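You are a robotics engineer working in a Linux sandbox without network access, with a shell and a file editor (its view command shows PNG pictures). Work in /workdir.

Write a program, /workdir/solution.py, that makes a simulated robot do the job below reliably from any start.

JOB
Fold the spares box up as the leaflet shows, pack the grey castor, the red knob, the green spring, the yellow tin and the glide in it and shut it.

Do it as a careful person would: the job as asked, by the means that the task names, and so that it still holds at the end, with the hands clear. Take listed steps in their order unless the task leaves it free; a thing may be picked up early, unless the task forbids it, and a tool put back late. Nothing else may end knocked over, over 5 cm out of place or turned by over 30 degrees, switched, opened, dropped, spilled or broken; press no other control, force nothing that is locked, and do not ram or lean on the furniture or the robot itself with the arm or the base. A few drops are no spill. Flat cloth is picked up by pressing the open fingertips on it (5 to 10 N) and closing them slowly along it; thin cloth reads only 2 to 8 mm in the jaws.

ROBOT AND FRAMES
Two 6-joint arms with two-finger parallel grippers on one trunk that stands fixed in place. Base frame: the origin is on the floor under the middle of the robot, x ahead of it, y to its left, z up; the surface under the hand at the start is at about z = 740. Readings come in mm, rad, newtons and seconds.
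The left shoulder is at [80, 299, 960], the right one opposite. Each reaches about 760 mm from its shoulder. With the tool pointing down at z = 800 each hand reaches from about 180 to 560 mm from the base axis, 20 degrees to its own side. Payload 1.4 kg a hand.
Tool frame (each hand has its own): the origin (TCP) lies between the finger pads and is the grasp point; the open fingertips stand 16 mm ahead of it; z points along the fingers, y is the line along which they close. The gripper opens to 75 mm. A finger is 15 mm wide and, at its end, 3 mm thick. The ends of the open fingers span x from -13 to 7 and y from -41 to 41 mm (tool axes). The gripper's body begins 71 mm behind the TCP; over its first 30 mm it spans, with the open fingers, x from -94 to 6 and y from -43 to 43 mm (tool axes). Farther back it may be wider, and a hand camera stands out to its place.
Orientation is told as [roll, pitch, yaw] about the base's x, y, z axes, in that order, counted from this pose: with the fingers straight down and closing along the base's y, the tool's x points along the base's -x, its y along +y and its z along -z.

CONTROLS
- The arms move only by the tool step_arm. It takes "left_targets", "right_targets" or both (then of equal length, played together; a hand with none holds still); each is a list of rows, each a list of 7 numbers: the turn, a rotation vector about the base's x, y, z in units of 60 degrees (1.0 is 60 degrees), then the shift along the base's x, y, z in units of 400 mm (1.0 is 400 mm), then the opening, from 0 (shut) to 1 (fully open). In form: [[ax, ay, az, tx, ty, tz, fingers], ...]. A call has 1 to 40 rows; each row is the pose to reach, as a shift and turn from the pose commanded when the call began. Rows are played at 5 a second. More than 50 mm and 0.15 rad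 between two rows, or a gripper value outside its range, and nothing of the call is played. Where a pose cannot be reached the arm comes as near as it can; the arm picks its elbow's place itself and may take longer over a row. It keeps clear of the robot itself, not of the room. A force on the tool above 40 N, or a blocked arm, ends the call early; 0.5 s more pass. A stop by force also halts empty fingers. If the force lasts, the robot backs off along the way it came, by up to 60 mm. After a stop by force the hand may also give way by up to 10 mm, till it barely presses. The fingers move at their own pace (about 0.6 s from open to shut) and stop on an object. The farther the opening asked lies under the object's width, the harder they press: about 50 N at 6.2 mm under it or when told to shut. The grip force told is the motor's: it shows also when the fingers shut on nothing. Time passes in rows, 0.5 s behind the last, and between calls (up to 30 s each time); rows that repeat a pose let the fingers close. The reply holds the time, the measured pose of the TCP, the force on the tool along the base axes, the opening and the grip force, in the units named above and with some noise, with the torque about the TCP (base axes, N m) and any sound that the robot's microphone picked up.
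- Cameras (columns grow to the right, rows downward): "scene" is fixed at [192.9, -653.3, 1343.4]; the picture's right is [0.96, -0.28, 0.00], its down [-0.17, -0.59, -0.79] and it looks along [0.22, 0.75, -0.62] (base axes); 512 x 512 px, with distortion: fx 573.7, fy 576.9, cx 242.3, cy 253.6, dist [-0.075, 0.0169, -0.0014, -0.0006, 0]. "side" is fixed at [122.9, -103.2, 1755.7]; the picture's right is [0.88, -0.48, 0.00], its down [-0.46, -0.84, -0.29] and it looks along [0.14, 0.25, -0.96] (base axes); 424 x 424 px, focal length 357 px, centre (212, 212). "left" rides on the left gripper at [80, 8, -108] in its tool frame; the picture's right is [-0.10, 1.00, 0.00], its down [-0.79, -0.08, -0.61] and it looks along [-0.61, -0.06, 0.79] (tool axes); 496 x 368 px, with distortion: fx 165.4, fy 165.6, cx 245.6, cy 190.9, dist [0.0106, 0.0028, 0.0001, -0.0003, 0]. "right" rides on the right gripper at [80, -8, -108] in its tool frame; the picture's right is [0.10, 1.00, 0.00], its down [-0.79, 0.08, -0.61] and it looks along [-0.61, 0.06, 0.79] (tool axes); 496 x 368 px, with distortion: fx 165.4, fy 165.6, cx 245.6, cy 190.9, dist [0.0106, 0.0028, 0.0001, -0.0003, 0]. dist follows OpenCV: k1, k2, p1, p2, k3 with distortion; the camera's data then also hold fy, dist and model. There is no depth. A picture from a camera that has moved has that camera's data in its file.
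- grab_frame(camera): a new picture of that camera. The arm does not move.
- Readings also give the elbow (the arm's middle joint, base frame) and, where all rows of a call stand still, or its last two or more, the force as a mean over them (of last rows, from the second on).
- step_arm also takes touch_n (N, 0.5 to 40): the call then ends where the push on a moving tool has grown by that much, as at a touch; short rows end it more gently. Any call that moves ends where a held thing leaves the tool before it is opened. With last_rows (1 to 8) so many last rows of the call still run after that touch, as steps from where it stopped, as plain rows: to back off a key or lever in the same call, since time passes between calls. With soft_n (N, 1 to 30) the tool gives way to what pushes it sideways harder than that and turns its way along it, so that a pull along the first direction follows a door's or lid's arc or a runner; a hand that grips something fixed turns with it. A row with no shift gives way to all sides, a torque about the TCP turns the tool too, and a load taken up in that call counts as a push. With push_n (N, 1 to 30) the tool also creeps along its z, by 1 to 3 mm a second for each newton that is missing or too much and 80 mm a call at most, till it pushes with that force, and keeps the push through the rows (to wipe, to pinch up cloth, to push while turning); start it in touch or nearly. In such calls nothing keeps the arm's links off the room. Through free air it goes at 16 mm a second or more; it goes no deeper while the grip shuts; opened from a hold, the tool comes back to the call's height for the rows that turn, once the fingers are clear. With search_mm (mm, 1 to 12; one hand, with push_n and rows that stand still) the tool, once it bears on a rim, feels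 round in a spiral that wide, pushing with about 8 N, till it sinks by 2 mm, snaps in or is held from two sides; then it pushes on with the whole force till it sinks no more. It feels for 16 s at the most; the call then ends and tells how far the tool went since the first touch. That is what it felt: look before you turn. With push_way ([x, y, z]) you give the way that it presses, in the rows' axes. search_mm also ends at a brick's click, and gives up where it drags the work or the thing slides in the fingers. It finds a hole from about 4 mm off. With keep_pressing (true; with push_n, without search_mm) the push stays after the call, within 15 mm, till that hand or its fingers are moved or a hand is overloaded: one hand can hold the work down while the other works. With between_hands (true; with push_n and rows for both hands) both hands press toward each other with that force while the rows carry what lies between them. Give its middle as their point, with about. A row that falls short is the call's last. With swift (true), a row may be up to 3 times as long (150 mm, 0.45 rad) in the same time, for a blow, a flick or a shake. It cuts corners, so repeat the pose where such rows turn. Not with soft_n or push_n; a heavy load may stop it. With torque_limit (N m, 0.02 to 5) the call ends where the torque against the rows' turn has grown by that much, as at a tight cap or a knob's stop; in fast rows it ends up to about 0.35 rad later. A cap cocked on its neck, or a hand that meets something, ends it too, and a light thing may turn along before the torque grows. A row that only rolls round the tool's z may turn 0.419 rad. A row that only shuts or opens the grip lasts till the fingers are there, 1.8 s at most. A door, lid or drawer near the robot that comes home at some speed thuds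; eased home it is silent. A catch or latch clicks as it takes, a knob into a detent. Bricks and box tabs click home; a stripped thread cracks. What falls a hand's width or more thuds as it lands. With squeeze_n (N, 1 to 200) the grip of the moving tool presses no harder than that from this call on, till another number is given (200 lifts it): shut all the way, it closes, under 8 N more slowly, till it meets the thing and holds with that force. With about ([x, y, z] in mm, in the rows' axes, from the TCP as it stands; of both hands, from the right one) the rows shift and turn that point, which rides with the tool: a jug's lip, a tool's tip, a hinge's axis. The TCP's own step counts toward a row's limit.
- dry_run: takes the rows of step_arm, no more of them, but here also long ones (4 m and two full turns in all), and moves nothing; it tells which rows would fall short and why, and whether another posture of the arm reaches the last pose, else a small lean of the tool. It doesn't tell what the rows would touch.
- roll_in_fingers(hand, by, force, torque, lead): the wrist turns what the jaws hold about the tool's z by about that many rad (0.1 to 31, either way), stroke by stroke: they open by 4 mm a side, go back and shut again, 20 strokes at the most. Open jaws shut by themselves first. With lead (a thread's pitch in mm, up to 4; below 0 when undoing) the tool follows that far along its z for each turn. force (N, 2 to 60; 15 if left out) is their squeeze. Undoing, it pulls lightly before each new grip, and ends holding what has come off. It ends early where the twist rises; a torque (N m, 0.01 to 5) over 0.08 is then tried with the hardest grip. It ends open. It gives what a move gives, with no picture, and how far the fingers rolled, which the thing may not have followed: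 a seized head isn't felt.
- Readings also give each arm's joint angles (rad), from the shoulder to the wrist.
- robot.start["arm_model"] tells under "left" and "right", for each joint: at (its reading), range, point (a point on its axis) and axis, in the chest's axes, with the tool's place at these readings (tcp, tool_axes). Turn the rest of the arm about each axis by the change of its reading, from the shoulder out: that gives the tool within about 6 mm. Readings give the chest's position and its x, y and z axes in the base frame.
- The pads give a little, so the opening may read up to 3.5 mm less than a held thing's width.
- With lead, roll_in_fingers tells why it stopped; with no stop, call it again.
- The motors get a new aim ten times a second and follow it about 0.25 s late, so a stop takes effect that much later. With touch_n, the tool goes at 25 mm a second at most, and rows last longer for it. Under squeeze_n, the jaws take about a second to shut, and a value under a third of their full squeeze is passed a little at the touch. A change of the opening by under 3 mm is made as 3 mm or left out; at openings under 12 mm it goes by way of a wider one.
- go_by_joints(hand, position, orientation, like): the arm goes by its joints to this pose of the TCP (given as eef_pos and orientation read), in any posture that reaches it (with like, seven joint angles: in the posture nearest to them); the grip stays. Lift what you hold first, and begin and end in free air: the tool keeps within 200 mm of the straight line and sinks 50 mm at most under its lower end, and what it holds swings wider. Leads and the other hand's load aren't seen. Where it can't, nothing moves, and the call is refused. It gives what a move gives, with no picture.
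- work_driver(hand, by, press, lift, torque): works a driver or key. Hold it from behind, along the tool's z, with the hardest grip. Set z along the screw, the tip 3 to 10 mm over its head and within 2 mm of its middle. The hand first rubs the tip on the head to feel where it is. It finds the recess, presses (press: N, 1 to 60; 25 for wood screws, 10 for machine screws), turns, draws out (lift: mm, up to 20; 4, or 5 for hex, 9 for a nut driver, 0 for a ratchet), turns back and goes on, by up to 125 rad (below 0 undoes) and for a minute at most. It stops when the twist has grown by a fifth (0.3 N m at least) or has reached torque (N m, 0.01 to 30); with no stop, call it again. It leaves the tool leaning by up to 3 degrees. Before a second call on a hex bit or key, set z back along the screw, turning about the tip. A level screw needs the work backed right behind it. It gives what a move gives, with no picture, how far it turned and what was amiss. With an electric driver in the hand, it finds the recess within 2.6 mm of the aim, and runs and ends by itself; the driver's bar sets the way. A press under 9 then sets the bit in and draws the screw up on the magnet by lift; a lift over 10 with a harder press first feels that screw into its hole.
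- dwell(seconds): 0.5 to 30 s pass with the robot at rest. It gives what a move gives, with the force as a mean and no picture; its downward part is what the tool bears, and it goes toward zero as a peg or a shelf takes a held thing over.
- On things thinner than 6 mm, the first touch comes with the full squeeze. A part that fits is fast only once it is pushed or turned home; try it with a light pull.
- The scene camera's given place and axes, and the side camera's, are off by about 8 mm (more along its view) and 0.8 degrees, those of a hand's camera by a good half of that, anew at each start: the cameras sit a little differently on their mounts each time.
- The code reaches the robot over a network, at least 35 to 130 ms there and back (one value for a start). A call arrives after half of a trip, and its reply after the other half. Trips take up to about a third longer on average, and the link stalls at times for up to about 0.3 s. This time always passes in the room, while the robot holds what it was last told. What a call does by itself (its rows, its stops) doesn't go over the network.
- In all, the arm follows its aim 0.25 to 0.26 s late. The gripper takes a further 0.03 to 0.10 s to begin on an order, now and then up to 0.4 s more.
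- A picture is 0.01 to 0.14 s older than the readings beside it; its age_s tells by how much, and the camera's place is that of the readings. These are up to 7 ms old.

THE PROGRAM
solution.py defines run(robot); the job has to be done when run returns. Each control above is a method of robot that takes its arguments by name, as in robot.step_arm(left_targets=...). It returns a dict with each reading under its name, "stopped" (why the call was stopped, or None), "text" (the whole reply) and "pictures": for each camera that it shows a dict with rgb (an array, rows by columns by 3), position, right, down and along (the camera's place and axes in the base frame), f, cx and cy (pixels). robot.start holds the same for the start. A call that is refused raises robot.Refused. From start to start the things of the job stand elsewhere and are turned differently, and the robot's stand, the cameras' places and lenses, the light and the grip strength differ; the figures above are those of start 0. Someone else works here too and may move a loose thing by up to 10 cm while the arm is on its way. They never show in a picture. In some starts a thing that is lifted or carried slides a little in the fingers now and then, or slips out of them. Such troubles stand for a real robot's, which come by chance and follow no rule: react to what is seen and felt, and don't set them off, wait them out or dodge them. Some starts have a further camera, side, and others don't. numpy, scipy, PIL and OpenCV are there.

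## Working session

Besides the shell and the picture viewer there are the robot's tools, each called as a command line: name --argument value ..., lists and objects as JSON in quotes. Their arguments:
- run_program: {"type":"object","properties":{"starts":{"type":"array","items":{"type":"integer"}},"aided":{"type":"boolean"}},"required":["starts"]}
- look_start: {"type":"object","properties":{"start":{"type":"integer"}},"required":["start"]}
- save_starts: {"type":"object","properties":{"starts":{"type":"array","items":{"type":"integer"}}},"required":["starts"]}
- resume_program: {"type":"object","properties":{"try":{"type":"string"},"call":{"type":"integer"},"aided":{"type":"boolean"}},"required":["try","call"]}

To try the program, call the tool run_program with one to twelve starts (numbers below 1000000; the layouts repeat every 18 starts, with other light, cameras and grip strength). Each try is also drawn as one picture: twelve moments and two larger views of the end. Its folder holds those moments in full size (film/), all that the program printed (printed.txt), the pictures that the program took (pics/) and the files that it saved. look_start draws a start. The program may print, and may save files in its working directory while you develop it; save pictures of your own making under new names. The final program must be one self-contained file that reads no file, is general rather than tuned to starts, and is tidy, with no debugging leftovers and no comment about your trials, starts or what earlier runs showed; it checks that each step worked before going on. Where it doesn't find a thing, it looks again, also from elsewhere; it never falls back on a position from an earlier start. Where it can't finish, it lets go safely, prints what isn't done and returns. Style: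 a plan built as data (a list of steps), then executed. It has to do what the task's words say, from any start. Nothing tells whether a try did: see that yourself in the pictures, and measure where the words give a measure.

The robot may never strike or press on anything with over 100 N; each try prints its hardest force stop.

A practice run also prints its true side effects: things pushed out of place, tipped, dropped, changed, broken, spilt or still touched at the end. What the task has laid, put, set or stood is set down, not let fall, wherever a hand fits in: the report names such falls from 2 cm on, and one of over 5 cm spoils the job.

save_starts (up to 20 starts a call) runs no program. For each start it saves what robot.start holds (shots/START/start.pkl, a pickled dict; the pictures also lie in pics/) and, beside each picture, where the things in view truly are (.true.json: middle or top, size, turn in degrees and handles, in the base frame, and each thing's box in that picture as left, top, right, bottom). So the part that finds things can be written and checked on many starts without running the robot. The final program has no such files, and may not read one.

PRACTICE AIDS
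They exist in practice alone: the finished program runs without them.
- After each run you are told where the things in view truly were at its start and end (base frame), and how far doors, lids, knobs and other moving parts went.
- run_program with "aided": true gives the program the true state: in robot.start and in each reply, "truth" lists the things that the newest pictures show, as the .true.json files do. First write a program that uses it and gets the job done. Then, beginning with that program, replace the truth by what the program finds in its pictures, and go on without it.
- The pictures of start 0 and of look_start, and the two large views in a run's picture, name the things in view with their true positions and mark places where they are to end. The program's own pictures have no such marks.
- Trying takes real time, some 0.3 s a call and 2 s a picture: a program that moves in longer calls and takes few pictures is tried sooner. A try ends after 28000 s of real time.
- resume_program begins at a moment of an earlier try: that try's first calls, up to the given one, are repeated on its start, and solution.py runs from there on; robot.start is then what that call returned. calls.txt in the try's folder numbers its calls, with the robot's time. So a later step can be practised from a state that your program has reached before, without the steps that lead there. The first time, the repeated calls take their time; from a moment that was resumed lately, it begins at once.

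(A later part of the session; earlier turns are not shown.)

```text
truly, parts that move: spares box wall top turns from 90 (shut) to 0 (open) degrees: -0 at the start, -0 to 97.6 on the way, 89.8 at the end; spares box front wall turns from 90 (shut) to 0 (open) degrees: -0 at the start, -0.1 to 90.5 on the way, 89.5 at the end; spares box inner wall turns from 90 (shut) to 0 (open) degrees: -0 at the start, -0 to 111 on the way, 89.4 at the end; spares box right front ear turns from 90 (shut) to 0 (open) degrees: -0 at the start, -75.1 to 159.9 on the way, 89.6 at the end; spares box right side turns from 90 (shut) to 0 (open) degrees: 0 at the start, 0 to 160.2 on the way, 89.8 at the end; grey castor wheels turns from 0 (shut) to 360 (open) degrees: -0 at the start, -0.4 to 1 on the way, 0.3 at the end; spares box left front ear turns from 90 (shut) to 0 (open) degrees: -0 at the start, -76.9 to 160.7 on the way, 89.6 at the end; spares box left side turns from 90 (shut) to 0 (open) degrees: 0 at the start, 0 to 161 on the way, 89.7 at the end
turn the four ears in: the right back ear is not in the fingers
turn the four ears in: the box is not where it was

start 165: the program ran to its end; ended at 1509 s after 599 calls; force stops 0; side effects: none; picture: runs/084_start165/film.png
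truly, at the start (base frame, mm): spares box middle [379.0, -30.0, 741.0], turned -9.0 degrees; grey castor middle [250.0, -300.0, 760.0], turned -85.0 degrees; spares box inside top [379.0, -29.0, 743.0], turned -9.0 degrees; red knob middle [244.0, -422.0, 756.0], turned 60.0 degrees; green spring middle [480.0, -285.0, 753.0], turned -114.0 degrees; yellow tin middle [268.0, 298.0, 751.0], turned 123.0 degrees; glide middle [410.0, 393.0, 760.0], turned 107.0 degrees; spares box inner wall middle [353.0, -191.0, 741.0], turned to -0.0 degrees (shut 90.0, open 0.0); spares box wall top middle [358.0, -162.0, 741.0], turned to -0.0 degrees (shut 90.0, open 0.0); spares box left back ear middle [273.0, 90.0, 741.0], turned to 0.0 degrees (shut 90.0, open 0.0); spares box left side middle [257.0, -11.0, 741.0], turned to 0.0 degrees (shut 90.0, open 0.0); spares box front wall middle [362.0, -132.0, 741.0], turned to -0.0 degrees (shut 90.0, open 0.0); spares box left front ear middle [241.0, -113.0, 741.0], turned to -0.0 degrees (shut 90.0, open 0.0); spares box back wall middle [395.0, 72.0, 741.0], turned to -0.0 degrees (shut 90.0, open 0.0); spares box right front ear middle [484.0, -151.0, 741.0], turned to -0.0 degrees (shut 90.0, open 0.0); grey castor wheels middle [227.0, -302.0, 760.0], turned to -0.0 degrees (shut 0.0, open 360.0)
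truly, at the end (base frame, mm): spares box middle [400.0, -27.0, 741.0], turned 0.0 degrees; grey castor middle [355.0, 20.0, 763.0], turned 23.0 degrees; spares box inside top [400.0, -26.0, 743.0], turned 0.0 degrees; green spring middle [453.0, -56.0, 756.0], turned 89.0 degrees; yellow tin middle [435.0, 10.0, 754.0], turned 91.0 degrees; glide middle [338.0, -53.0, 763.0], turned 8.0 degrees; spares box left front ear middle [332.0, -100.0, 768.0], turned to 89.6 degrees (shut 90.0, open 0.0); spares box wall top middle [400.0, -101.0, 795.0], turned to 90.2 degrees (shut 90.0, open 0.0); spares box front wall middle [400.0, -104.0, 768.0], turned to 89.5 degrees (shut 90.0, open 0.0); spares box inner wall middle [400.0, -97.0, 768.0], turned to 89.0 degrees (shut 90.0, open 0.0); spares box lid flap middle [400.0, -92.0, 766.0], turned to 84.9 degrees (shut 90.0, open 0.0); spares box left back ear middle [333.0, 46.0, 768.0], turned to 89.5 degrees (shut 90.0, open 0.0); spares box back wall middle [400.0, 50.0, 768.0], turned to 87.8 degrees (shut 90.0, open 0.0); spares box left side middle [303.0, -27.0, 768.0], turned to 89.8 degrees (shut 90.0, open 0.0); spares box left lid wing middle [309.0, -22.0, 771.0], turned to 93.5 degrees (shut 90.0, open 0.0); spares box lid middle [400.0, -20.0, 791.0], turned to 94.9 degrees (shut 90.0, open 0.0)
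truly, parts that move: spares box inner wall turns from 90 (shut) to 0 (open) degrees: -0 at the start, -0.6 to 110.7 on the way, 89 at the end; spares box wall top turns from 90 (shut) to 0 (open) degrees: -0 at the start, -0 to 98.2 on the way, 90.2 at the end; spares box left back ear turns from 90 (shut) to 0 (open) degrees: 0 at the start, -76.3 to 162.6 on the way, 89.5 at the end; spares box left side turns from 90 (shut) to 0 (open) degrees: 0 at the start, 0 to 160.7 on the way, 89.8 at the end; spares box front wall turns from 90 (shut) to 0 (open) degrees: -0 at the start, -0.1 to 90.5 on the way, 89.5 at the end; spares box left front ear turns from 90 (shut) to 0 (open) degrees: -0 at the start, -76.4 to 161.3 on the way, 89.6 at the end; spares box back wall turns from 90 (shut) to 0 (open) degrees: -0 at the start, -0.5 to 90.5 on the way, 87.8 at the end; spares box right front ear turns from 90 (shut) to 0 (open) degrees: -0 at the start, -66 to 154.8 on the way, 89.6 at the end

start 166: the program ran to its end; ended at 1488 s after 568 calls; force stops 2, the hardest at 40 N; side effects: none; picture: runs/084_start166/film.png
truly, at the start (base frame, mm): spares box middle [380.0, -38.0, 741.0], turned 2.0 degrees; grey castor middle [300.0, -300.0, 760.0], turned -85.0 degrees; spares box inside top [380.0, -37.0, 743.0], turned 2.0 degrees; red knob middle [263.0, -222.0, 756.0], turned -17.0 degrees; green spring middle [606.0, -134.0, 753.0], turned 162.0 degrees; yellow tin middle [490.0, 369.0, 751.0], turned 37.0 degrees; glide middle [667.0, 225.0, 760.0], turned 63.0 degrees; spares box wall top middle [386.0, -171.0, 741.0], turned to -0.0 degrees (shut 90.0, open 0.0); spares box inner wall middle [387.0, -201.0, 741.0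], turned to -0.0 degrees (shut 90.0, open 0.0); spares box front wall middle [384.0, -142.0, 741.0], turned to -0.0 degrees (shut 90.0, open 0.0); spares box left lid wing middle [260.0, 162.0, 741.0], turned to 0.0 degrees (shut 90.0, open 0.0); spares box lid middle [373.0, 163.0, 741.0], turned to 0.0 degrees (shut 90.0, open 0.0); spares box left back ear middle [254.0, 59.0, 741.0], turned to 0.0 degrees (shut 90.0, open 0.0); spares box left front ear middle [262.0, -146.0, 741.0], turned to -0.0 degrees (shut 90.0, open 0.0); spares box back wall middle [376.0, 65.0, 741.0], turned to -0.0 degrees (shut 90.0, open 0.0); grey castor wheels middle [277.0, -302.0, 760.0], turned to -0.0 degrees (shut 0.0, open 360.0)
truly, at the end (base frame, mm): spares box middle [401.0, -24.0, 741.0], turned 7.0 degrees; grey castor middle [351.0, 14.0, 763.0], turned 33.0 degrees; spares box inside top [401.0, -22.0, 743.0], turned 7.0 degrees; red knob middle [407.0, -49.0, 759.0], turned -170.0 degrees; green spring middle [466.0, -50.0, 756.0], turned 77.0 degrees; yellow tin middle [432.0, 16.0, 754.0], turned 84.0 degrees; glide middle [352.0, -45.0, 763.0], turned -42.0 degrees; spares box left front ear middle [344.0, -105.0, 768.0], turned to 89.6 degrees (shut 90.0, open 0.0); spares box wall top middle [410.0, -96.0, 795.0], turned to 89.3 degrees (shut 90.0, open 0.0); spares box front wall middle [411.0, -100.0, 768.0], turned to 89.5 degrees (shut 90.0, open 0.0); spares box inner wall middle [410.0, -93.0, 769.0], turned to 89.9 degrees (shut 90.0, open 0.0); spares box lid flap middle [409.0, -88.0, 766.0], turned to 84.9 degrees (shut 90.0, open 0.0); spares box left back ear middle [326.0, 41.0, 768.0], turned to 89.5 degrees (shut 90.0, open 0.0); spares box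 back wall middle [392.0, 54.0, 768.0], turned to 87.8 degrees (shut 90.0, open 0.0); spares box right front ear middle [477.0, -88.0, 768.0], turned to 89.6 degrees (shut 90.0, open 0.0); spares box left side middle [306.0, -35.0, 768.0], turned to 89.9 degrees (shut 90.0, open 0.0)
truly, parts that move: spares box wall top turns from 90 (shut) to 0 (open) degrees: -0 at the start, -0 to 98 on the way, 89.3 at the end; spares box inner wall turns from 90 (shut) to 0 (open) degrees: -0 at the start, -0 to 109.9 on the way, 89.9 at the end; spares box front wall turns from 90 (shut) to 0 (open) degrees: -0 at the start, -0.1 to 90.5 on the way, 89.5 at the end; spares box left lid wing turns from 90 (shut) to 0 (open) degrees: 0 at the start, 0 to 172 on the way, 89.4 at the end; spares box lid turns from 90 (shut) to 0 (open) degrees: 0 at the start, -1 to 94.9 on the way, 94.9 at the end; spares box left back ear turns from 90 (shut) to 0 (open) degrees: 0 at the start, -73.5 to 162.7 on the way, 89.5 at the end; spares box left front ear turns from 90 (shut) to 0 (open) degrees: -0 at the start, -76.8 to 162.8 on the way, 89.6 at the end; spares box back wall turns from 90 (shut) to 0 (open) degrees: -0 at the start, -0.3 to 90.5 on the way, 87.8 at the end
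fold the side walls up: a move was cut short: stopped in row 10 (right hand): the force on the tool passed its limit at 40 N (the readings are from after the stop); the commanded pose is now the measured one
fold the wings up: a move was cut short: stopped in row 4 (left hand): the force on the tool passed its limit at 40 N (the readings are from after the stop); the commanded pose is now the measured one

start 168: the program ran to its end; ended at 1684 s after 619 calls; force stops 0; side effects: none; picture: runs/084_start168/film.png
truly, at the start (base frame, mm): spares box middle [499.0, -163.0, 741.0], turned -2.0 degrees; grey castor middle [400.0, -400.0, 760.0], turned -85.0 degrees; spares box inside top [499.0, -161.0, 743.0], turned -2.0 degrees; red knob middle [696.0, -206.0, 756.0], turned 164.0 degrees; green spring middle [550.0, -446.0, 753.0], turned -159.0 degrees; yellow tin middle [391.0, 208.0, 751.0], turned -20.0 degrees; glide middle [525.0, 245.0, 760.0], turned -133.0 degrees; spares box left front ear middle [373.0, -261.0, 741.0], turned to -0.0 degrees (shut 90.0, open 0.0); spares box left side middle [376.0, -159.0, 741.0], turned to 0.0 degrees (shut 90.0, open 0.0); grey castor wheels middle [377.0, -402.0, 760.0], turned to -0.0 degrees (shut 0.0, open 360.0); spares box left lid wing middle [393.0, 45.0, 741.0], turned to 0.0 degrees (shut 90.0, open 0.0); spares box front wall middle [496.0, -266.0, 741.0], turned to -0.0 degrees (shut 90.0, open 0.0); spares box left back ear middle [379.0, -56.0, 741.0], turned to 0.0 degrees (shut 90.0, open 0.0); spares box wall top middle [495.0, -296.0, 741.0], turned to -0.0 degrees (shut 90.0, open 0.0); spares box inner wall middle [494.0, -325.0, 741.0], turned to -0.0 degrees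 (shut 90.0, open 0.0); spares box lid middle [505.0, 39.0, 741.0], turned to 0.0 degrees (shut 90.0, open 0.0)
truly, at the end (base frame, mm): spares box middle [398.0, -26.0, 741.0], turned 8.0 degrees; grey castor middle [347.0, 10.0, 763.0], turned 32.0 degrees; spares box inside top [398.0, -24.0, 743.0], turned 8.0 degrees; red knob middle [397.0, -44.0, 759.0], turned -98.0 degrees; green spring middle [455.0, -53.0, 756.0], turned 63.0 degrees; yellow tin middle [429.0, 20.0, 754.0], turned 135.0 degrees; spares box left front ear middle [341.0, -107.0, 768.0], turned to 89.6 degrees (shut 90.0, open 0.0); spares box wall top middle [408.0, -98.0, 795.0], turned to 89.5 degrees (shut 90.0, open 0.0); spares box front wall middle [408.0, -102.0, 768.0], turned to 89.5 degrees (shut 90.0, open 0.0); spares box inner wall middle [407.0, -95.0, 768.0], turned to 89.8 degrees (shut 90.0, open 0.0); spares box lid flap middle [407.0, -90.0, 766.0], turned to 84.9 degrees (shut 90.0, open 0.0); spares box left side middle [302.0, -38.0, 768.0], turned to 90.0 degrees (shut 90.0, open 0.0); spares box right front ear middle [474.0, -90.0, 768.0], turned to 89.6 degrees (shut 90.0, open 0.0); spares box back wall middle [388.0, 51.0, 768.0], turned to 87.8 degrees (shut 90.0, open 0.0); spares box left back ear middle [322.0, 38.0, 768.0], turned to 89.5 degrees (shut 90.0, open 0.0); spares box left lid wing middle [307.0, -33.0, 771.0], turned to 91.7 degrees (shut 90.0, open 0.0)
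truly, parts that move: spares box left front ear turns from 90 (shut) to 0 (open) degrees: -0 at the start, -78.9 to 161.2 on the way, 89.6 at the end; spares box left side turns from 90 (shut) to 0 (open) degrees: 0 at the start, 0 to 161.6 on the way, 90 at the end; grey castor wheels turns from 0 (shut) to 360 (open) degrees: -0 at the start, -0.6 to 0.1 on the way, 0.1 at the end; spares box left lid wing turns from 90 (shut) to 0 (open) degrees: 0 at the start, 0 to 172 on the way, 91.7 at the end; spares box front wall turns from 90 (shut) to 0 (open) degrees: -0 at the start, -0.1 to 90.5 on the way, 89.5 at the end; spares box left back ear turns from 90 (shut) to 0 (open) degrees: 0 at the start, -78.9 to 163.1 on the way, 89.5 at the end; spares box wall top turns from 90 (shut) to 0 (open) degrees: -0 at the start, -0 to 97.9 on the way, 89.5 at the end; spares box inner wall turns from 90 (shut) to 0 (open) degrees: -0 at the start, -0.4 to 108.7 on the way, 89.8 at the end

start 169: the program ran to its end; ended at 1454 s after 582 calls; force stops 0; side effects: none; picture: runs/084_start169/film.png
truly, at the start (base frame, mm): spares box middle [409.0, -158.0, 741.0], turned -7.0 degrees; grey castor middle [300.0, -400.0, 760.0], turned -85.0 degrees; spares box inside top [409.0, -156.0, 743.0], turned -7.0 degrees; red knob middle [562.0, -416.0, 756.0], turned -128.0 degrees; green spring middle [490.0, -424.0, 753.0], turned 130.0 degrees; yellow tin middle [308.0, 204.0, 751.0], turned 78.0 degrees; glide middle [447.0, 243.0, 760.0], turned 64.0 degrees; spares box left back ear middle [299.0, -42.0, 741.0], turned to 0.0 degrees (shut 90.0, open 0.0); spares box left lid wing middle [322.0, 58.0, 741.0], turned to 0.0 degrees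 (shut 90.0, open 0.0); spares box left side middle [287.0, -143.0, 741.0], turned to 0.0 degrees (shut 90.0, open 0.0); spares box lid middle [433.0, 42.0, 741.0], turned to 0.0 degrees (shut 90.0, open 0.0); spares box back wall middle [422.0, -56.0, 741.0], turned to -0.0 degrees (shut 90.0, open 0.0); grey castor wheels middle [277.0, -402.0, 760.0], turned to -0.0 degrees (shut 0.0, open 360.0); spares box lid flap middle [444.0, 135.0, 741.0], turned to 0.0 degrees (shut 90.0, open 0.0); spares box left front ear middle [275.0, -245.0, 741.0], turned to -0.0 degrees (shut 90.0, open 0.0); spares box right lid wing middle [545.0, 32.0, 741.0], turned to 0.0 degrees (shut 90.0, open 0.0)
truly, at the end (base frame, mm): spares box middle [399.0, -28.0, 741.0], turned 7.0 degrees; grey castor middle [347.0, 7.0, 763.0], turned 36.0 degrees; spares box inside top [399.0, -26.0, 743.0], turned 7.0 degrees; yellow tin middle [428.0, 13.0, 754.0], turned -145.0 degrees; glide middle [342.0, -59.0, 763.0], turned -156.0 degrees; spares box left front ear middle [341.0, -109.0, 768.0], turned to 89.6 degrees (shut 90.0, open 0.0); spares box wall top middle [407.0, -101.0, 795.0], turned to 90.0 degrees (shut 90.0, open 0.0); spares box front wall middle [408.0, -104.0, 768.0], turned to 89.5 degrees (shut 90.0, open 0.0); spares box inner wall middle [407.0, -97.0, 768.0], turned to 89.2 degrees (shut 90.0, open 0.0); spares box lid flap middle [406.0, -93.0, 766.0], turned to 85.0 degrees (shut 90.0, open 0.0); spares box left back ear middle [324.0, 37.0, 768.0], turned to 89.5 degrees (shut 90.0, open 0.0); spares box left side middle [303.0, -39.0, 768.0], turned to 90.7 degrees (shut 90.0, open 0.0); spares box back wall middle [390.0, 49.0, 768.0], turned to 87.8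 degrees (shut 90.0, open 0.0); spares box left lid wing middle [310.0, -34.0, 771.0], turned to 98.3 degrees (shut 90.0, open 0.0); spares box right back ear middle [457.0, 53.0, 768.0], turned to 89.5 degrees (shut 90.0, open 0.0); spares box lid middle [398.0, -21.0, 791.0], turned to 94.8 degrees (shut 90.0, open 0.0)
truly, parts that move: spares box left back ear turns from 90 (shut) to 0 (open) degrees: 0 at the start, -78.7 to 162.7 on the way, 89.5 at the end; spares box left lid wing turns from 90 (shut) to 0 (open) degrees: 0 at the start, 0 to 172 on the way, 98.3 at the end; spares box left side turns from 90 (shut) to 0 (open) degrees: 0 at the start, 0 to 161.2 on the way, 90.7 at the end; spares box lid turns from 90 (shut) to 0 (open) degrees: 0 at the start, -0.9 to 94.9 on the way, 94.8 at the end; spares box back wall turns from 90 (shut) to 0 (open) degrees: -0 at the start, -7.2 to 90.5 on the way, 87.8 at the end; grey castor wheels turns from 0 (shut) to 360 (open) degrees: -0 at the start, -0.5 to 0.1 on the way, 0.1 at the end; spares box lid flap turns from 90 (shut) to 0 (open) degrees: 0 at the start, 0 to 127.1 on the way, 85 at the end; spares box left front ear turns from 90 (shut) to 0 (open) degrees: -0 at the start, -78.7 to 160.7 on the way, 89.6 at the end

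start 172: the program ran to its end; ended at 1613 s after 621 calls; force stops 2, the hardest at 40 N; side effects: none; picture: runs/084_start172/film.png
truly, at the start (base frame, mm): spares box middle [323.0, -126.0, 741.0], turned -28.0 degrees; grey castor middle [250.0, -400.0, 760.0], turned -85.0 degrees; spares box inside top [324.0, -125.0, 743.0], turned -28.0 degrees; red knob middle [483.0, -357.0, 756.0], turned 10.0 degrees; green spring middle [420.0, -428.0, 753.0], turned -57.0 degrees; yellow tin middle [321.0, 231.0, 751.0], turned -59.0 degrees; glide middle [473.0, 258.0, 760.0], turned -170.0 degrees; spares box left back ear middle [262.0, 22.0, 741.0], turned to 0.0 degrees (shut 90.0, open 0.0); spares box left side middle [214.0, -69.0, 741.0], turned to 0.0 degrees (shut 90.0, open 0.0); spares box left lid wing middle [319.0, 107.0, 741.0], turned to 0.0 degrees (shut 90.0, open 0.0); spares box back wall middle [371.0, -35.0, 741.0], turned to -0.0 degrees (shut 90.0, open 0.0); spares box lid middle [417.0, 52.0, 741.0], turned to 0.0 degrees (shut 90.0, open 0.0); spares box right front ear middle [385.0, -274.0, 741.0], turned to -0.0 degrees (shut 90.0, open 0.0); spares box wall top middle [262.0, -244.0, 741.0], turned to -0.0 degrees (shut 90.0, open 0.0); spares box front wall middle [275.0, -218.0, 741.0], turned to -0.0 degrees (shut 90.0, open 0.0); spares box inner wall middle [248.0, -270.0, 741.0], turned to -0.0 degrees (shut 90.0, open 0.0)
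truly, at the end (base frame, mm): spares box middle [399.0, -30.0, 741.0], turned -3.0 degrees; grey castor middle [356.0, 14.0, 763.0], turned 22.0 degrees; spares box inside top [399.0, -28.0, 743.0], turned -3.0 degrees; red knob middle [398.0, -55.0, 759.0], turned -84.0 degrees; green spring middle [449.0, -63.0, 756.0], turned -93.0 degrees; yellow tin middle [436.0, 6.0, 754.0], turned -60.0 degrees; glide middle [342.0, -54.0, 763.0], turned -91.0 degrees; spares box wall top middle [396.0, -104.0, 795.0], turned to 89.9 degrees (shut 90.0, open 0.0); spares box front wall middle [396.0, -107.0, 768.0], turned to 89.5 degrees (shut 90.0, open 0.0); spares box inner wall middle [396.0, -100.0, 768.0], turned to 89.3 degrees (shut 90.0, open 0.0); spares box lid flap middle [396.0, -95.0, 766.0], turned to 84.9 degrees (shut 90.0, open 0.0); spares box right front ear middle [463.0, -107.0, 768.0], turned to 89.6 degrees (shut 90.0, open 0.0); spares box left back ear middle [336.0, 46.0, 768.0], turned to 89.5 degrees (shut 90.0, open 0.0); spares box back wall middle [403.0, 47.0, 768.0], turned to 87.8 degrees (shut 90.0, open 0.0); spares box left side middle [303.0, -26.0, 768.0], turned to 90.1 degrees (shut 90.0, open 0.0); spares box left lid wing middle [307.0, -21.0, 771.0], turned to 89.4 degrees (shut 90.0, open 0.0)
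truly, parts that move: spares box left back ear turns from 90 (shut) to 0 (open) degrees: 0 at the start, -77 to 162.6 on the way, 89.5 at the end; spares box left side turns from 90 (shut) to 0 (open) degrees: 0 at the start, 0 to 160.9 on the way, 90.1 at the end; spares box left lid wing turns from 90 (shut) to 0 (open) degrees: 0 at the start, 0 to 172 on the way, 89.4 at the end; spares box back wall turns from 90 (shut) to 0 (open) degrees: -0 at the start, -0.5 to 90.5 on the way, 87.8 at the end; spares box lid turns from 90 (shut) to 0 (open) degrees: 0 at the start, -0.8 to 94.9 on the way, 94.9 at the end; spares box right front ear turns from 90 (shut) to 0 (open) degrees: -0 at the start, -74.8 to 157.8 on the way, 89.6 at the end; spares box wall top turns from 90 (shut) to 0 (open) degrees: -0 at the start, -0 to 98.1 on the way, 89.9 at the end; spares box front wall turns from 90 (shut) to 0 (open) degrees: -0 at the start, -0.1 to 90.5 on the way, 89.5 at the end
fold the side walls up: a move was cut short: stopped in row 9 (right hand): the force on the tool passed its limit at 40 N (the readings are from after the stop); the commanded pose is now the measured one
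fold the wings up: a move was cut short: stopped in row 5 (left hand): the force on the tool passed its limit at 40 N (the readings are from after the stop); the commanded pose is now the measured one
pack the yellow tin: a move was cut short: out of reach

start 174: the program ran to its end; ended at 1510 s after 573 calls; force stops 0; side effects: none; picture: runs/084_start174/film.png
truly, at the start (base frame, mm): spares box middle [434.0, -121.0, 741.0], turned -15.0 degrees; grey castor middle [300.0, -350.0, 760.0], turned -85.0 degrees; spares box inside top [434.0, -119.0, 743.0], turned -15.0 degrees; red knob middle [593.0, -403.0, 756.0], turned 113.0 degrees; green spring middle [312.0, -456.0, 753.0], turned -137.0 degrees; yellow tin middle [345.0, 323.0, 751.0], turned -83.0 degrees; glide middle [546.0, 264.0, 760.0], turned -96.0 degrees; spares box left front ear middle [288.0, -189.0, 741.0], turned to -0.0 degrees (shut 90.0, open 0.0); spares box wall top middle [399.0, -250.0, 741.0], turned to -0.0 degrees (shut 90.0, open 0.0); spares box front wall middle [407.0, -221.0, 741.0], turned to -0.0 degrees (shut 90.0, open 0.0); spares box inner wall middle [392.0, -278.0, 741.0], turned to -0.0 degrees (shut 90.0, open 0.0); grey castor wheels middle [277.0, -352.0, 760.0], turned to -0.0 degrees (shut 0.0, open 360.0); spares box left side middle [315.0, -89.0, 741.0], turned to 0.0 degrees (shut 90.0, open 0.0); spares box right front ear middle [526.0, -252.0, 741.0], turned to -0.0 degrees (shut 90.0, open 0.0); spares box left back ear middle [341.0, 10.0, 741.0], turned to 0.0 degrees (shut 90.0, open 0.0); spares box right side middle [553.0, -153.0, 741.0], turned to 0.0 degrees (shut 90.0, open 0.0)
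truly, at the end (base frame, mm): spares box middle [399.0, -62.0, 741.0], turned -1.0 degrees; grey castor middle [350.0, -19.0, 763.0], turned 30.0 degrees; spares box inside top [399.0, -60.0, 743.0], turned -1.0 degrees; red knob middle [394.0, -83.0, 759.0], turned 43.0 degrees; green spring middle [448.0, -94.0, 756.0], turned 54.0 degrees; glide middle [340.0, -87.0, 763.0], turned -14.0 degrees; spares box left front ear middle [331.0, -134.0, 768.0], turned to 89.6 degrees (shut 90.0, open 0.0); spares box wall top middle [398.0, -136.0, 795.0], turned to 89.8 degrees (shut 90.0, open 0.0); spares box front wall middle [398.0, -139.0, 768.0], turned to 89.5 degrees (shut 90.0, open 0.0); spares box inner wall middle [398.0, -132.0, 768.0], turned to 89.4 degrees (shut 90.0, open 0.0); spares box lid flap middle [398.0, -127.0, 766.0], turned to 84.9 degrees (shut 90.0, open 0.0); spares box right front ear middle [465.0, -137.0, 768.0], turned to 89.6 degrees (shut 90.0, open 0.0); spares box left side middle [303.0, -60.0, 768.0], turned to 89.7 degrees (shut 90.0, open 0.0); spares box left lid wing middle [307.0, -56.0, 771.0], turned to 89.8 degrees (shut 90.0, open 0.0); spares box lid middle [399.0, -55.0, 791.0], turned to 94.8 degrees (shut 90.0, open 0.0); grey castor wheels middle [362.0, -39.0, 763.0], turned to -0.9 degrees (shut 0.0, open 360.0)
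truly, parts that move: spares box left front ear turns from 90 (shut) to 0 (open) degrees: -0 at the start, -51.2 to 160.8 on the way, 89.6 at the end; spares box wall top turns from 90 (shut) to 0 (open) degrees: -0 at the start, -0 to 98 on the way, 89.8 at the end; spares box front wall turns from 90 (shut) to 0 (open) degrees: -0 at the start, -0.1 to 90.6 on the way, 89.5 at the end; spares box inner wall turns from 90 (shut) to 0 (open) degrees: -0 at the start, -0.3 to 109.5 on the way, 89.4 at the end; grey castor wheels turns from 0 (shut) to 360 (open) degrees: -0 at the start, -1.4 to 0.1 on the way, -0.9 at the end; spares box left side turns from 90 (shut) to 0 (open) degrees: 0 at the start, 0 to 153.9 on the way, 89.7 at the end; spares box right front ear turns from 90 (shut) to 0 (open) degrees: -0 at the start, -34.7 to 159.9 on the way, 89.6 at the end; spares box left back ear turns from 90 (shut) to 0 (open) degrees: 0 at the start, -51.1 to 162.8 on the way, 89.5 at the end

start 176: the program ran to its end; ended at 1643 s after 646 calls; force stops 0; side effects: none; picture: runs/084_start176/film.png
truly, at the start (base frame, mm): spares box middle [268.0, 21.0, 741.0], turned -162.0 degrees; grey castor middle [250.0, -400.0, 760.0], turned -85.0 degrees; spares box inside top [269.0, 20.0, 743.0], turned -162.0 degrees; red knob middle [434.0, -331.0, 756.0], turned -102.0 degrees; green spring middle [317.0, -380.0, 753.0], turned -16.0 degrees; yellow tin middle [531.0, 150.0, 751.0], turned -129.0 degrees; glide middle [439.0, 222.0, 760.0], turned -160.0 degrees; spares box lid middle [331.0, -170.0, 741.0], turned to 0.0 degrees (shut 90.0, open 0.0); spares box lid flap middle [360.0, -259.0, 741.0], turned to 0.0 degrees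 (shut 90.0, open 0.0); spares box right lid wing middle [225.0, -208.0, 741.0], turned to 0.0 degrees (shut 90.0, open 0.0); spares box left lid wing middle [438.0, -138.0, 741.0], turned to 0.0 degrees (shut 90.0, open 0.0); spares box back wall middle [300.0, -77.0, 741.0], turned to -0.0 degrees (shut 90.0, open 0.0); spares box right back ear middle [183.0, -114.0, 741.0], turned to 0.0 degrees (shut 90.0, open 0.0); spares box left back ear middle [417.0, -38.0, 741.0], turned to 0.0 degrees (shut 90.0, open 0.0); grey castor wheels middle [227.0, -402.0, 760.0], turned to -0.0 degrees (shut 0.0, open 360.0); spares box inner wall middle [218.0, 176.0, 741.0], turned to -0.0 degrees (shut 90.0, open 0.0)
truly, at the end (base frame, mm): spares box middle [394.0, 34.0, 741.0], turned -178.0 degrees; grey castor middle [334.0, 1.0, 763.0], turned 108.0 degrees; spares box inside top [394.0, 32.0, 743.0], turned -178.0 degrees; red knob middle [390.0, 51.0, 759.0], turned -106.0 degrees; green spring middle [445.0, 61.0, 756.0], turned 91.0 degrees; glide middle [336.0, 60.0, 763.0], turned -178.0 degrees; spares box wall top middle [392.0, 108.0, 795.0], turned to 89.6 degrees (shut 90.0, open 0.0); spares box front wall middle [392.0, 111.0, 768.0], turned to 89.5 degrees (shut 90.0, open 0.0); spares box lid flap middle [393.0, 99.0, 766.0], turned to 84.9 degrees (shut 90.0, open 0.0); spares box left front ear middle [460.0, 109.0, 768.0], turned to 89.6 degrees (shut 90.0, open 0.0); spares box right back ear middle [329.0, -41.0, 768.0], turned to 89.5 degrees (shut 90.0, open 0.0); spares box right side middle [298.0, 32.0, 768.0], turned to 90.1 degrees (shut 90.0, open 0.0); spares box right lid wing middle [303.0, 27.0, 771.0], turned to 90.4 degrees (shut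 90.0, open 0.0); spares box back wall middle [396.0, -43.0, 768.0], turned to 87.8 degrees (shut 90.0, open 0.0); spares box lid middle [395.0, 27.0, 791.0], turned to 94.9 degrees (shut 90.0, open 0.0); grey castor wheels middle [356.0, 8.0, 763.0], turned to -2.5 degrees (shut 0.0, open 360.0)
truly, parts that move: spares box lid turns from 90 (shut) to 0 (open) degrees: 0 at the start, -0.9 to 94.9 on the way, 94.9 at the end; spares box lid flap turns from 90 (shut) to 0 (open) degrees: 0 at the start, 0 to 125.3 on the way, 84.9 at the end; spares box right lid wing turns from 90 (shut) to 0 (open) degrees: 0 at the start, 0 to 172 on the way, 90.4 at the end; spares box left lid wing turns from 90 (shut) to 0 (open) degrees: 0 at the start, 0 to 171.1 on the way, 88.4 at the end; spares box back wall turns from 90 (shut) to 0 (open) degrees: -0 at the start, -0.9 to 90.5 on the way, 87.8 at the end; spares box right back ear turns from 90 (shut) to 0 (open) degrees: 0 at the start, -49.8 to 162.1 on the way, 89.5 at the end; spares box left back ear turns from 90 (shut) to 0 (open) degrees: 0 at the start, -74.1 to 162.3 on the way, 89.5 at the end; grey castor wheels turns from 0 (shut) to 360 (open) degrees: -0 at the start, -2.5 to 0.1 on the way, -2.5 at the end

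start 177: the program ran to its end; ended at 1672 s after 647 calls; force stops 1, the hardest at 40 N; side effects: none; picture: runs/084_start177/film.png
truly, at the start (base frame, mm): spares box middle [410.0, 18.0, 741.0], turned -3.0 degrees; grey castor middle [350.0, -250.0, 760.0], turned -85.0 degrees; spares box inside top [410.0, 20.0, 743.0], turned -3.0 degrees; red knob middle [559.0, -187.0, 756.0], turned -100.0 degrees; green spring middle [476.0, -321.0, 753.0], turned 34.0 degrees; yellow tin middle [597.0, 285.0, 751.0], turned 161.0 degrees; glide middle [469.0, 457.0, 760.0], turned -27.0 degrees; grey castor wheels middle [327.0, -252.0, 760.0], turned to -0.0 degrees (shut 0.0, open 360.0); spares box inner wall middle [401.0, -144.0, 741.0], turned to -0.0 degrees (shut 90.0, open 0.0); spares box wall top middle [402.0, -115.0, 741.0], turned to -0.0 degrees (shut 90.0, open 0.0); spares box front wall middle [404.0, -85.0, 741.0], turned to -0.0 degrees (shut 90.0, open 0.0); spares box left back ear middle [293.0, 127.0, 741.0], turned to 0.0 degrees (shut 90.0, open 0.0); spares box left front ear middle [281.0, -77.0, 741.0], turned to -0.0 degrees (shut 90.0, open 0.0); spares box left lid wing middle [309.0, 229.0, 741.0], turned to 0.0 degrees (shut 90.0, open 0.0); spares box back wall middle [416.0, 121.0, 741.0], turned to -0.0 degrees (shut 90.0, open 0.0); spares box left side middle [287.0, 25.0, 741.0], turned to 0.0 degrees (shut 90.0, open 0.0)
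truly, at the end (base frame, mm): spares box middle [401.0, -28.0, 741.0], turned -7.0 degrees; grey castor middle [361.0, 15.0, 763.0], turned 28.0 degrees; spares box inside top [401.0, -26.0, 743.0], turned -7.0 degrees; red knob middle [399.0, -52.0, 759.0], turned -96.0 degrees; green spring middle [453.0, -65.0, 756.0], turned -92.0 degrees; yellow tin middle [442.0, 7.0, 754.0], turned -26.0 degrees; glide middle [340.0, -44.0, 763.0], turned -55.0 degrees; spares box wall top middle [393.0, -101.0, 795.0], turned to 89.4 degrees (shut 90.0, open 0.0); spares box left front ear middle [326.0, -93.0, 768.0], turned to 89.6 degrees (shut 90.0, open 0.0); spares box front wall middle [392.0, -104.0, 768.0], turned to 89.5 degrees (shut 90.0, open 0.0); spares box inner wall middle [393.0, -97.0, 768.0], turned to 89.8 degrees (shut 90.0, open 0.0); spares box lid flap middle [394.0, -92.0, 766.0], turned to 84.9 degrees (shut 90.0, open 0.0); spares box right front ear middle [460.0, -108.0, 768.0], turned to 89.6 degrees (shut 90.0, open 0.0); spares box left back ear middle [343.0, 53.0, 768.0], turned to 89.5 degrees (shut 90.0, open 0.0); spares box back wall middle [410.0, 49.0, 768.0], turned to 87.8 degrees (shut 90.0, open 0.0); spares box left side middle [305.0, -17.0, 768.0], turned to 89.7 degrees (shut 90.0, open 0.0)
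truly, parts that move: grey castor wheels turns from 0 (shut) to 360 (open) degrees: -0 at the start, -0 to 1.2 on the way, 1 at the end; spares box inner wall turns from 90 (shut) to 0 (open) degrees: -0 at the start, -0.7 to 110.8 on the way, 89.8 at the end; spares box wall top turns from 90 (shut) to 0 (open) degrees: -0 at the start, -0 to 98.1 on the way, 89.4 at the end; spares box front wall turns from 90 (shut) to 0 (open) degrees: -0 at the start, -0.1 to 90.5 on the way, 89.5 at the end; spares box left back ear turns from 90 (shut) to 0 (open) degrees: 0 at the start, -75.8 to 162.1 on the way, 89.5 at the end; spares box left front ear turns from 90 (shut) to 0 (open) degrees: -0 at the start, -75.8 to 160.3 on the way, 89.6 at the end; spares box left lid wing turns from 90 (shut) to 0 (open) degrees: 0 at the start, 0 to 172 on the way, 89.2 at the end; spares box back wall turns from 90 (shut) to 0 (open) degrees: -0 at the start, -0.2 to 90.5 on the way, 87.8 at the end
fold the wings up: a move was cut short: stopped in row 10 (left hand): the force on the tool passed its limit at 40 N (the readings are from after the stop); the commanded pose is now the measured one

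start 179: the program ran to its end; ended at 1455 s after 574 calls; force stops 0; side effects: none; picture: runs/084_start179/film.png
truly, at the start (base frame, mm): spares box middle [384.0, -124.0, 741.0], turned 17.0 degrees; grey castor middle [300.0, -350.0, 760.0], turned -85.0 degrees; spares box inside top [383.0, -123.0, 743.0], turned 17.0 degrees; red knob middle [384.0, -390.0, 756.0], turned 180.0 degrees; green spring middle [577.0, -247.0, 753.0], turned -83.0 degrees; yellow tin middle [255.0, 276.0, 751.0], turned 34.0 degrees; glide middle [413.0, 353.0, 760.0], turned -17.0 degrees; spares box lid middle [325.0, 68.0, 741.0], turned to 0.0 degrees (shut 90.0, open 0.0); spares box left lid wing middle [216.0, 38.0, 741.0], turned to 0.0 degrees (shut 90.0, open 0.0); spares box back wall middle [353.0, -26.0, 741.0], turned to -0.0 degrees (shut 90.0, open 0.0); spares box lid flap middle [297.0, 157.0, 741.0], turned to 0.0 degrees (shut 90.0, open 0.0); spares box left back ear middle [236.0, -62.0, 741.0], turned to 0.0 degrees (shut 90.0, open 0.0); spares box left front ear middle [296.0, -259.0, 741.0], turned to -0.0 degrees (shut 90.0, open 0.0); grey castor wheels middle [277.0, -352.0, 760.0], turned to -0.0 degrees (shut 0.0, open 360.0); spares box right lid wing middle [431.0, 104.0, 741.0], turned to 0.0 degrees (shut 90.0, open 0.0); spares box left side middle [266.0, -161.0, 741.0], turned to 0.0 degrees (shut 90.0, open 0.0)
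truly, at the end (base frame, mm): spares box middle [393.0, -22.0, 741.0], turned -1.0 degrees; grey castor middle [348.0, 18.0, 763.0], turned 23.0 degrees; spares box inside top [393.0, -21.0, 743.0], turned -1.0 degrees; green spring middle [444.0, -54.0, 756.0], turned -91.0 degrees; yellow tin middle [429.0, 14.0, 754.0], turned -36.0 degrees; glide middle [334.0, -46.0, 763.0], turned -42.0 degrees; spares box wall top middle [391.0, -96.0, 794.0], turned to 91.4 degrees (shut 90.0, open 0.0); spares box left front ear middle [324.0, -94.0, 768.0], turned to 89.6 degrees (shut 90.0, open 0.0); spares box front wall middle [391.0, -99.0, 768.0], turned to 89.5 degrees (shut 90.0, open 0.0); spares box inner wall middle [391.0, -92.0, 768.0], turned to 87.8 degrees (shut 90.0, open 0.0); spares box lid flap middle [391.0, -88.0, 766.0], turned to 84.9 degrees (shut 90.0, open 0.0); spares box left back ear middle [327.0, 52.0, 768.0], turned to 89.5 degrees (shut 90.0, open 0.0); spares box right front ear middle [458.0, -97.0, 768.0], turned to 89.6 degrees (shut 90.0, open 0.0); spares box back wall middle [394.0, 55.0, 768.0], turned to 87.8 degrees (shut 90.0, open 0.0); spares box left side middle [296.0, -21.0, 768.0], turned to 90.3 degrees (shut 90.0, open 0.0); spares box left lid wing middle [304.0, -16.0, 771.0], turned to 98.3 degrees (shut 90.0, open 0.0)
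truly, parts that move: spares box lid turns from 90 (shut) to 0 (open) degrees: 0 at the start, -0.8 to 94.9 on the way, 94.8 at the end; spares box left lid wing turns from 90 (shut) to 0 (open) degrees: 0 at the start, 0 to 172 on the way, 98.3 at the end; spares box back wall turns from 90 (shut) to 0 (open) degrees: -0 at the start, -0.1 to 90.5 on the way, 87.8 at the end; spares box lid flap turns from 90 (shut) to 0 (open) degrees: 0 at the start, 0 to 125.4 on the way, 84.9 at the end; spares box left back ear turns from 90 (shut) to 0 (open) degrees: 0 at the start, -69.8 to 161.3 on the way, 89.5 at the end; spares box left front ear turns from 90 (shut) to 0 (open) degrees: -0 at the start, -69.9 to 162.8 on the way, 89.6 at the end; grey castor wheels turns from 0 (shut) to 360 (open) degrees: -0 at the start, -0.8 to -0 on the way, -0.5 at the end; spares box right lid wing turns from 90 (shut) to 0 (open) degrees: 0 at the start, 0 to 171.8 on the way, 88.1 at the end
fold the side walls up: a move was cut short: stopped in row 2 (left hand): the arm was blocked (hand on something outside); the commanded pose is now the measured one
```

```bash
cd /workdir; export OMP_NUM_THREADS=1; python3 tmp/ends.py 084; awk '{printf "%s:%s%s ", $1,$2,($4=="grab_frame"?"G":"")}' runs/084_start163/calls.txt | cut -c2400-
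```

```text
0:655.1 251:656.7 252:656.8G 253:660.7 254:662.7 255:665.1 256:665.2G 257:669.2 258:671.1 259:673.7 260:673.8G 261:680.9 262:686.8 263:686.9G 264:691.5 265:691.6G 266:694.4 267:695.4 268:699.2 269:699.3G 270:704.3 271:706.0 272:708.2 273:709.4 274:710.8 275:713.0 276:714.6 277:715.6 278:716.5 279:717.5 280:720.9 281:722.5 282:723.5 283:724.4 284:725.4 285:728.8 286:730.4 287:731.3 288:732.3 289:733.3 290:736.7 291:738.2 292:739.2 293:740.2 294:741.2 295:744.3 296:746.3 297:748.1 298:752.0 299:757.4 300:757.5G 301:762.0 302:768.5 303:768.5G 304:775.9 305:779.6 306:779.6G 307:782.4 308:783.4 309:787.1 310:787.1G 311:794.7 312:796.5 313:797.4 314:798.8 315:801.0 316:802.6 317:803.6 318:804.5 319:805.5 320:808.9 321:810.5 322:811.5 323:812.5 324:813.4 325:816.8 326:818.4 327:819.4 328:820.4 329:821.3 330:824.7 331:826.3 332:827.3 333:828.2 334:829.4 335:832.5 336:834.5 337:836.4 338:840.3 339:845.6 340:845.7G 341:850.2 342:856.6 343:856.7G 344:863.8 345:867.4 346:867.5G 347:870.3 348:871.2 349:875.1 350:875.2G 351:880.2 352:882.0 353:883.0 354:884.3 355:886.5 356:888.1 357:889.0 358:890.0 359:891.0 360:894.4 361:895.9 362:896.9 363:897.9 364:898.9 365:902.3 366:903.9 367:904.9 368:905.9 369:906.8 370:910.2 371:911.8 372:912.8 373:913.7 374:914.7 375:917.9 376:919.9 377:921.7 378:925.3 379:929.9 380:929.9G 381:933.9 382:940.3 383:940.5G 384:947.6 385:951.2 386:951.3G 387:954.1 388:955.0 389:958.7 390:958.8G 391:966.8 392:968.7 393:969.7 394:971.1 395:973.2 396:974.9 397:975.9 398:976.9 399:977.9 400:981.2 401:982.8 402:983.8 403:984.8 404:985.7 405:989.1 406:990.7 407:991.7 408:992.6 409:993.6 410:997.0 411:998.6 412:999.5 413:1000.5 414:1001.5 415:1004.7 416:1006.6 417:1008.5 418:1012.4 419:1016.7 420:1016.8G 421:1020.5 422:1026.9 423:1027.0G 424:1034.1 425:1037.8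 426:1037.8G 427:1040.6 428:1041.6 429:1045.4 430:1045.5G 431:1050.7 432:1052.6 433:1053.6 434:1055.0 435:1057.1 436:1058.7 437:1059.7 438:1060.7 439:1061.6 440:1065.0 441:1066.6 442:1067.5 443:1068.5 444:1069.5 445:1072.9 446:1074.5 447:1075.5 448:1076.5 449:1077.4 450:1080.8 451:1082.4 452:1083.4 453:1084.3 454:1085.3 455:1088.5 456:1090.5 457:1092.4 458:1096.2 459:1101.6 460:1101.7G 461:1106.2 462:1112.6 463:1112.7G 464:1119.9 465:1123.6 466:1123.7G 467:1126.4 468:1127.4 469:1131.0 470:1131.1G 471:1138.7 472:1140.5 473:1141.5 474:1142.9 475:1145.0 476:1146.7 477:1147.6 478:1148.6 479:1149.6 480:1153.0 481:1154.5 482:1155.5 483:1156.5 484:1157.5 485:1160.9 486:1162.5 487:1163.5 488:1164.4 489:1165.4 490:1168.8 491:1170.4 492:1171.3 493:1172.3 494:1173.3 495:1176.5 496:1178.5 497:1180.2 498:1184.2 499:1188.4 500:1188.5G 501:1192.2 502:1198.6 503:1198.7G 504:1206.0 505:1209.7 506:1209.7G 507:1212.5 508:1213.5 509:1217.1 510:1217.2G 511:1224.8 512:1226.6 513:1227.6 514:1229.0 515:1231.2 516:1232.7 517:1233.7 518:1234.7 519:1235.6 520:1239.0 521:1240.6 522:1241.6 523:1242.6 524:1243.5 525:1246.9 526:1248.5 527:1249.5 528:1250.4 529:1251.4 530:1254.8 531:1256.4 532:1257.4 533:1258.3 534:1259.3 535:1262.5 536:1264.5 537:1266.3 538:1270.1 539:1275.4 540:1275.5G 541:1280.0 542:1286.4 543:1286.6G 544:1294.0 545:1297.7 546:1297.8G 547:1300.6 548:1301.5 549:1305.3 550:1305.3G 551:1313.4 552:1315.1 553:1316.1 554:1317.5 555:1319.7 556:1321.3 557:1322.2 558:1323.3 559:1324.2 560:1327.6 561:1329.2 562:1330.2 563:1331.1 564:1332.1 565:1335.5 566:1337.1 567:1338.0 568:1339.0 569:1340.0 570:1343.4 571:1344.9 572:1345.9 573:1346.9 574:1347.9 575:1351.0 576:1353.0 577:1354.8 578:1358.7 579:1363.0 580:1363.1G 581:1366.8 582:1373.3 583:1373.4G 584:1375.4 585:1376.6 586:1377.8 587:1379.0 588:1379.8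 589:1385.1 590:1386.2 
```

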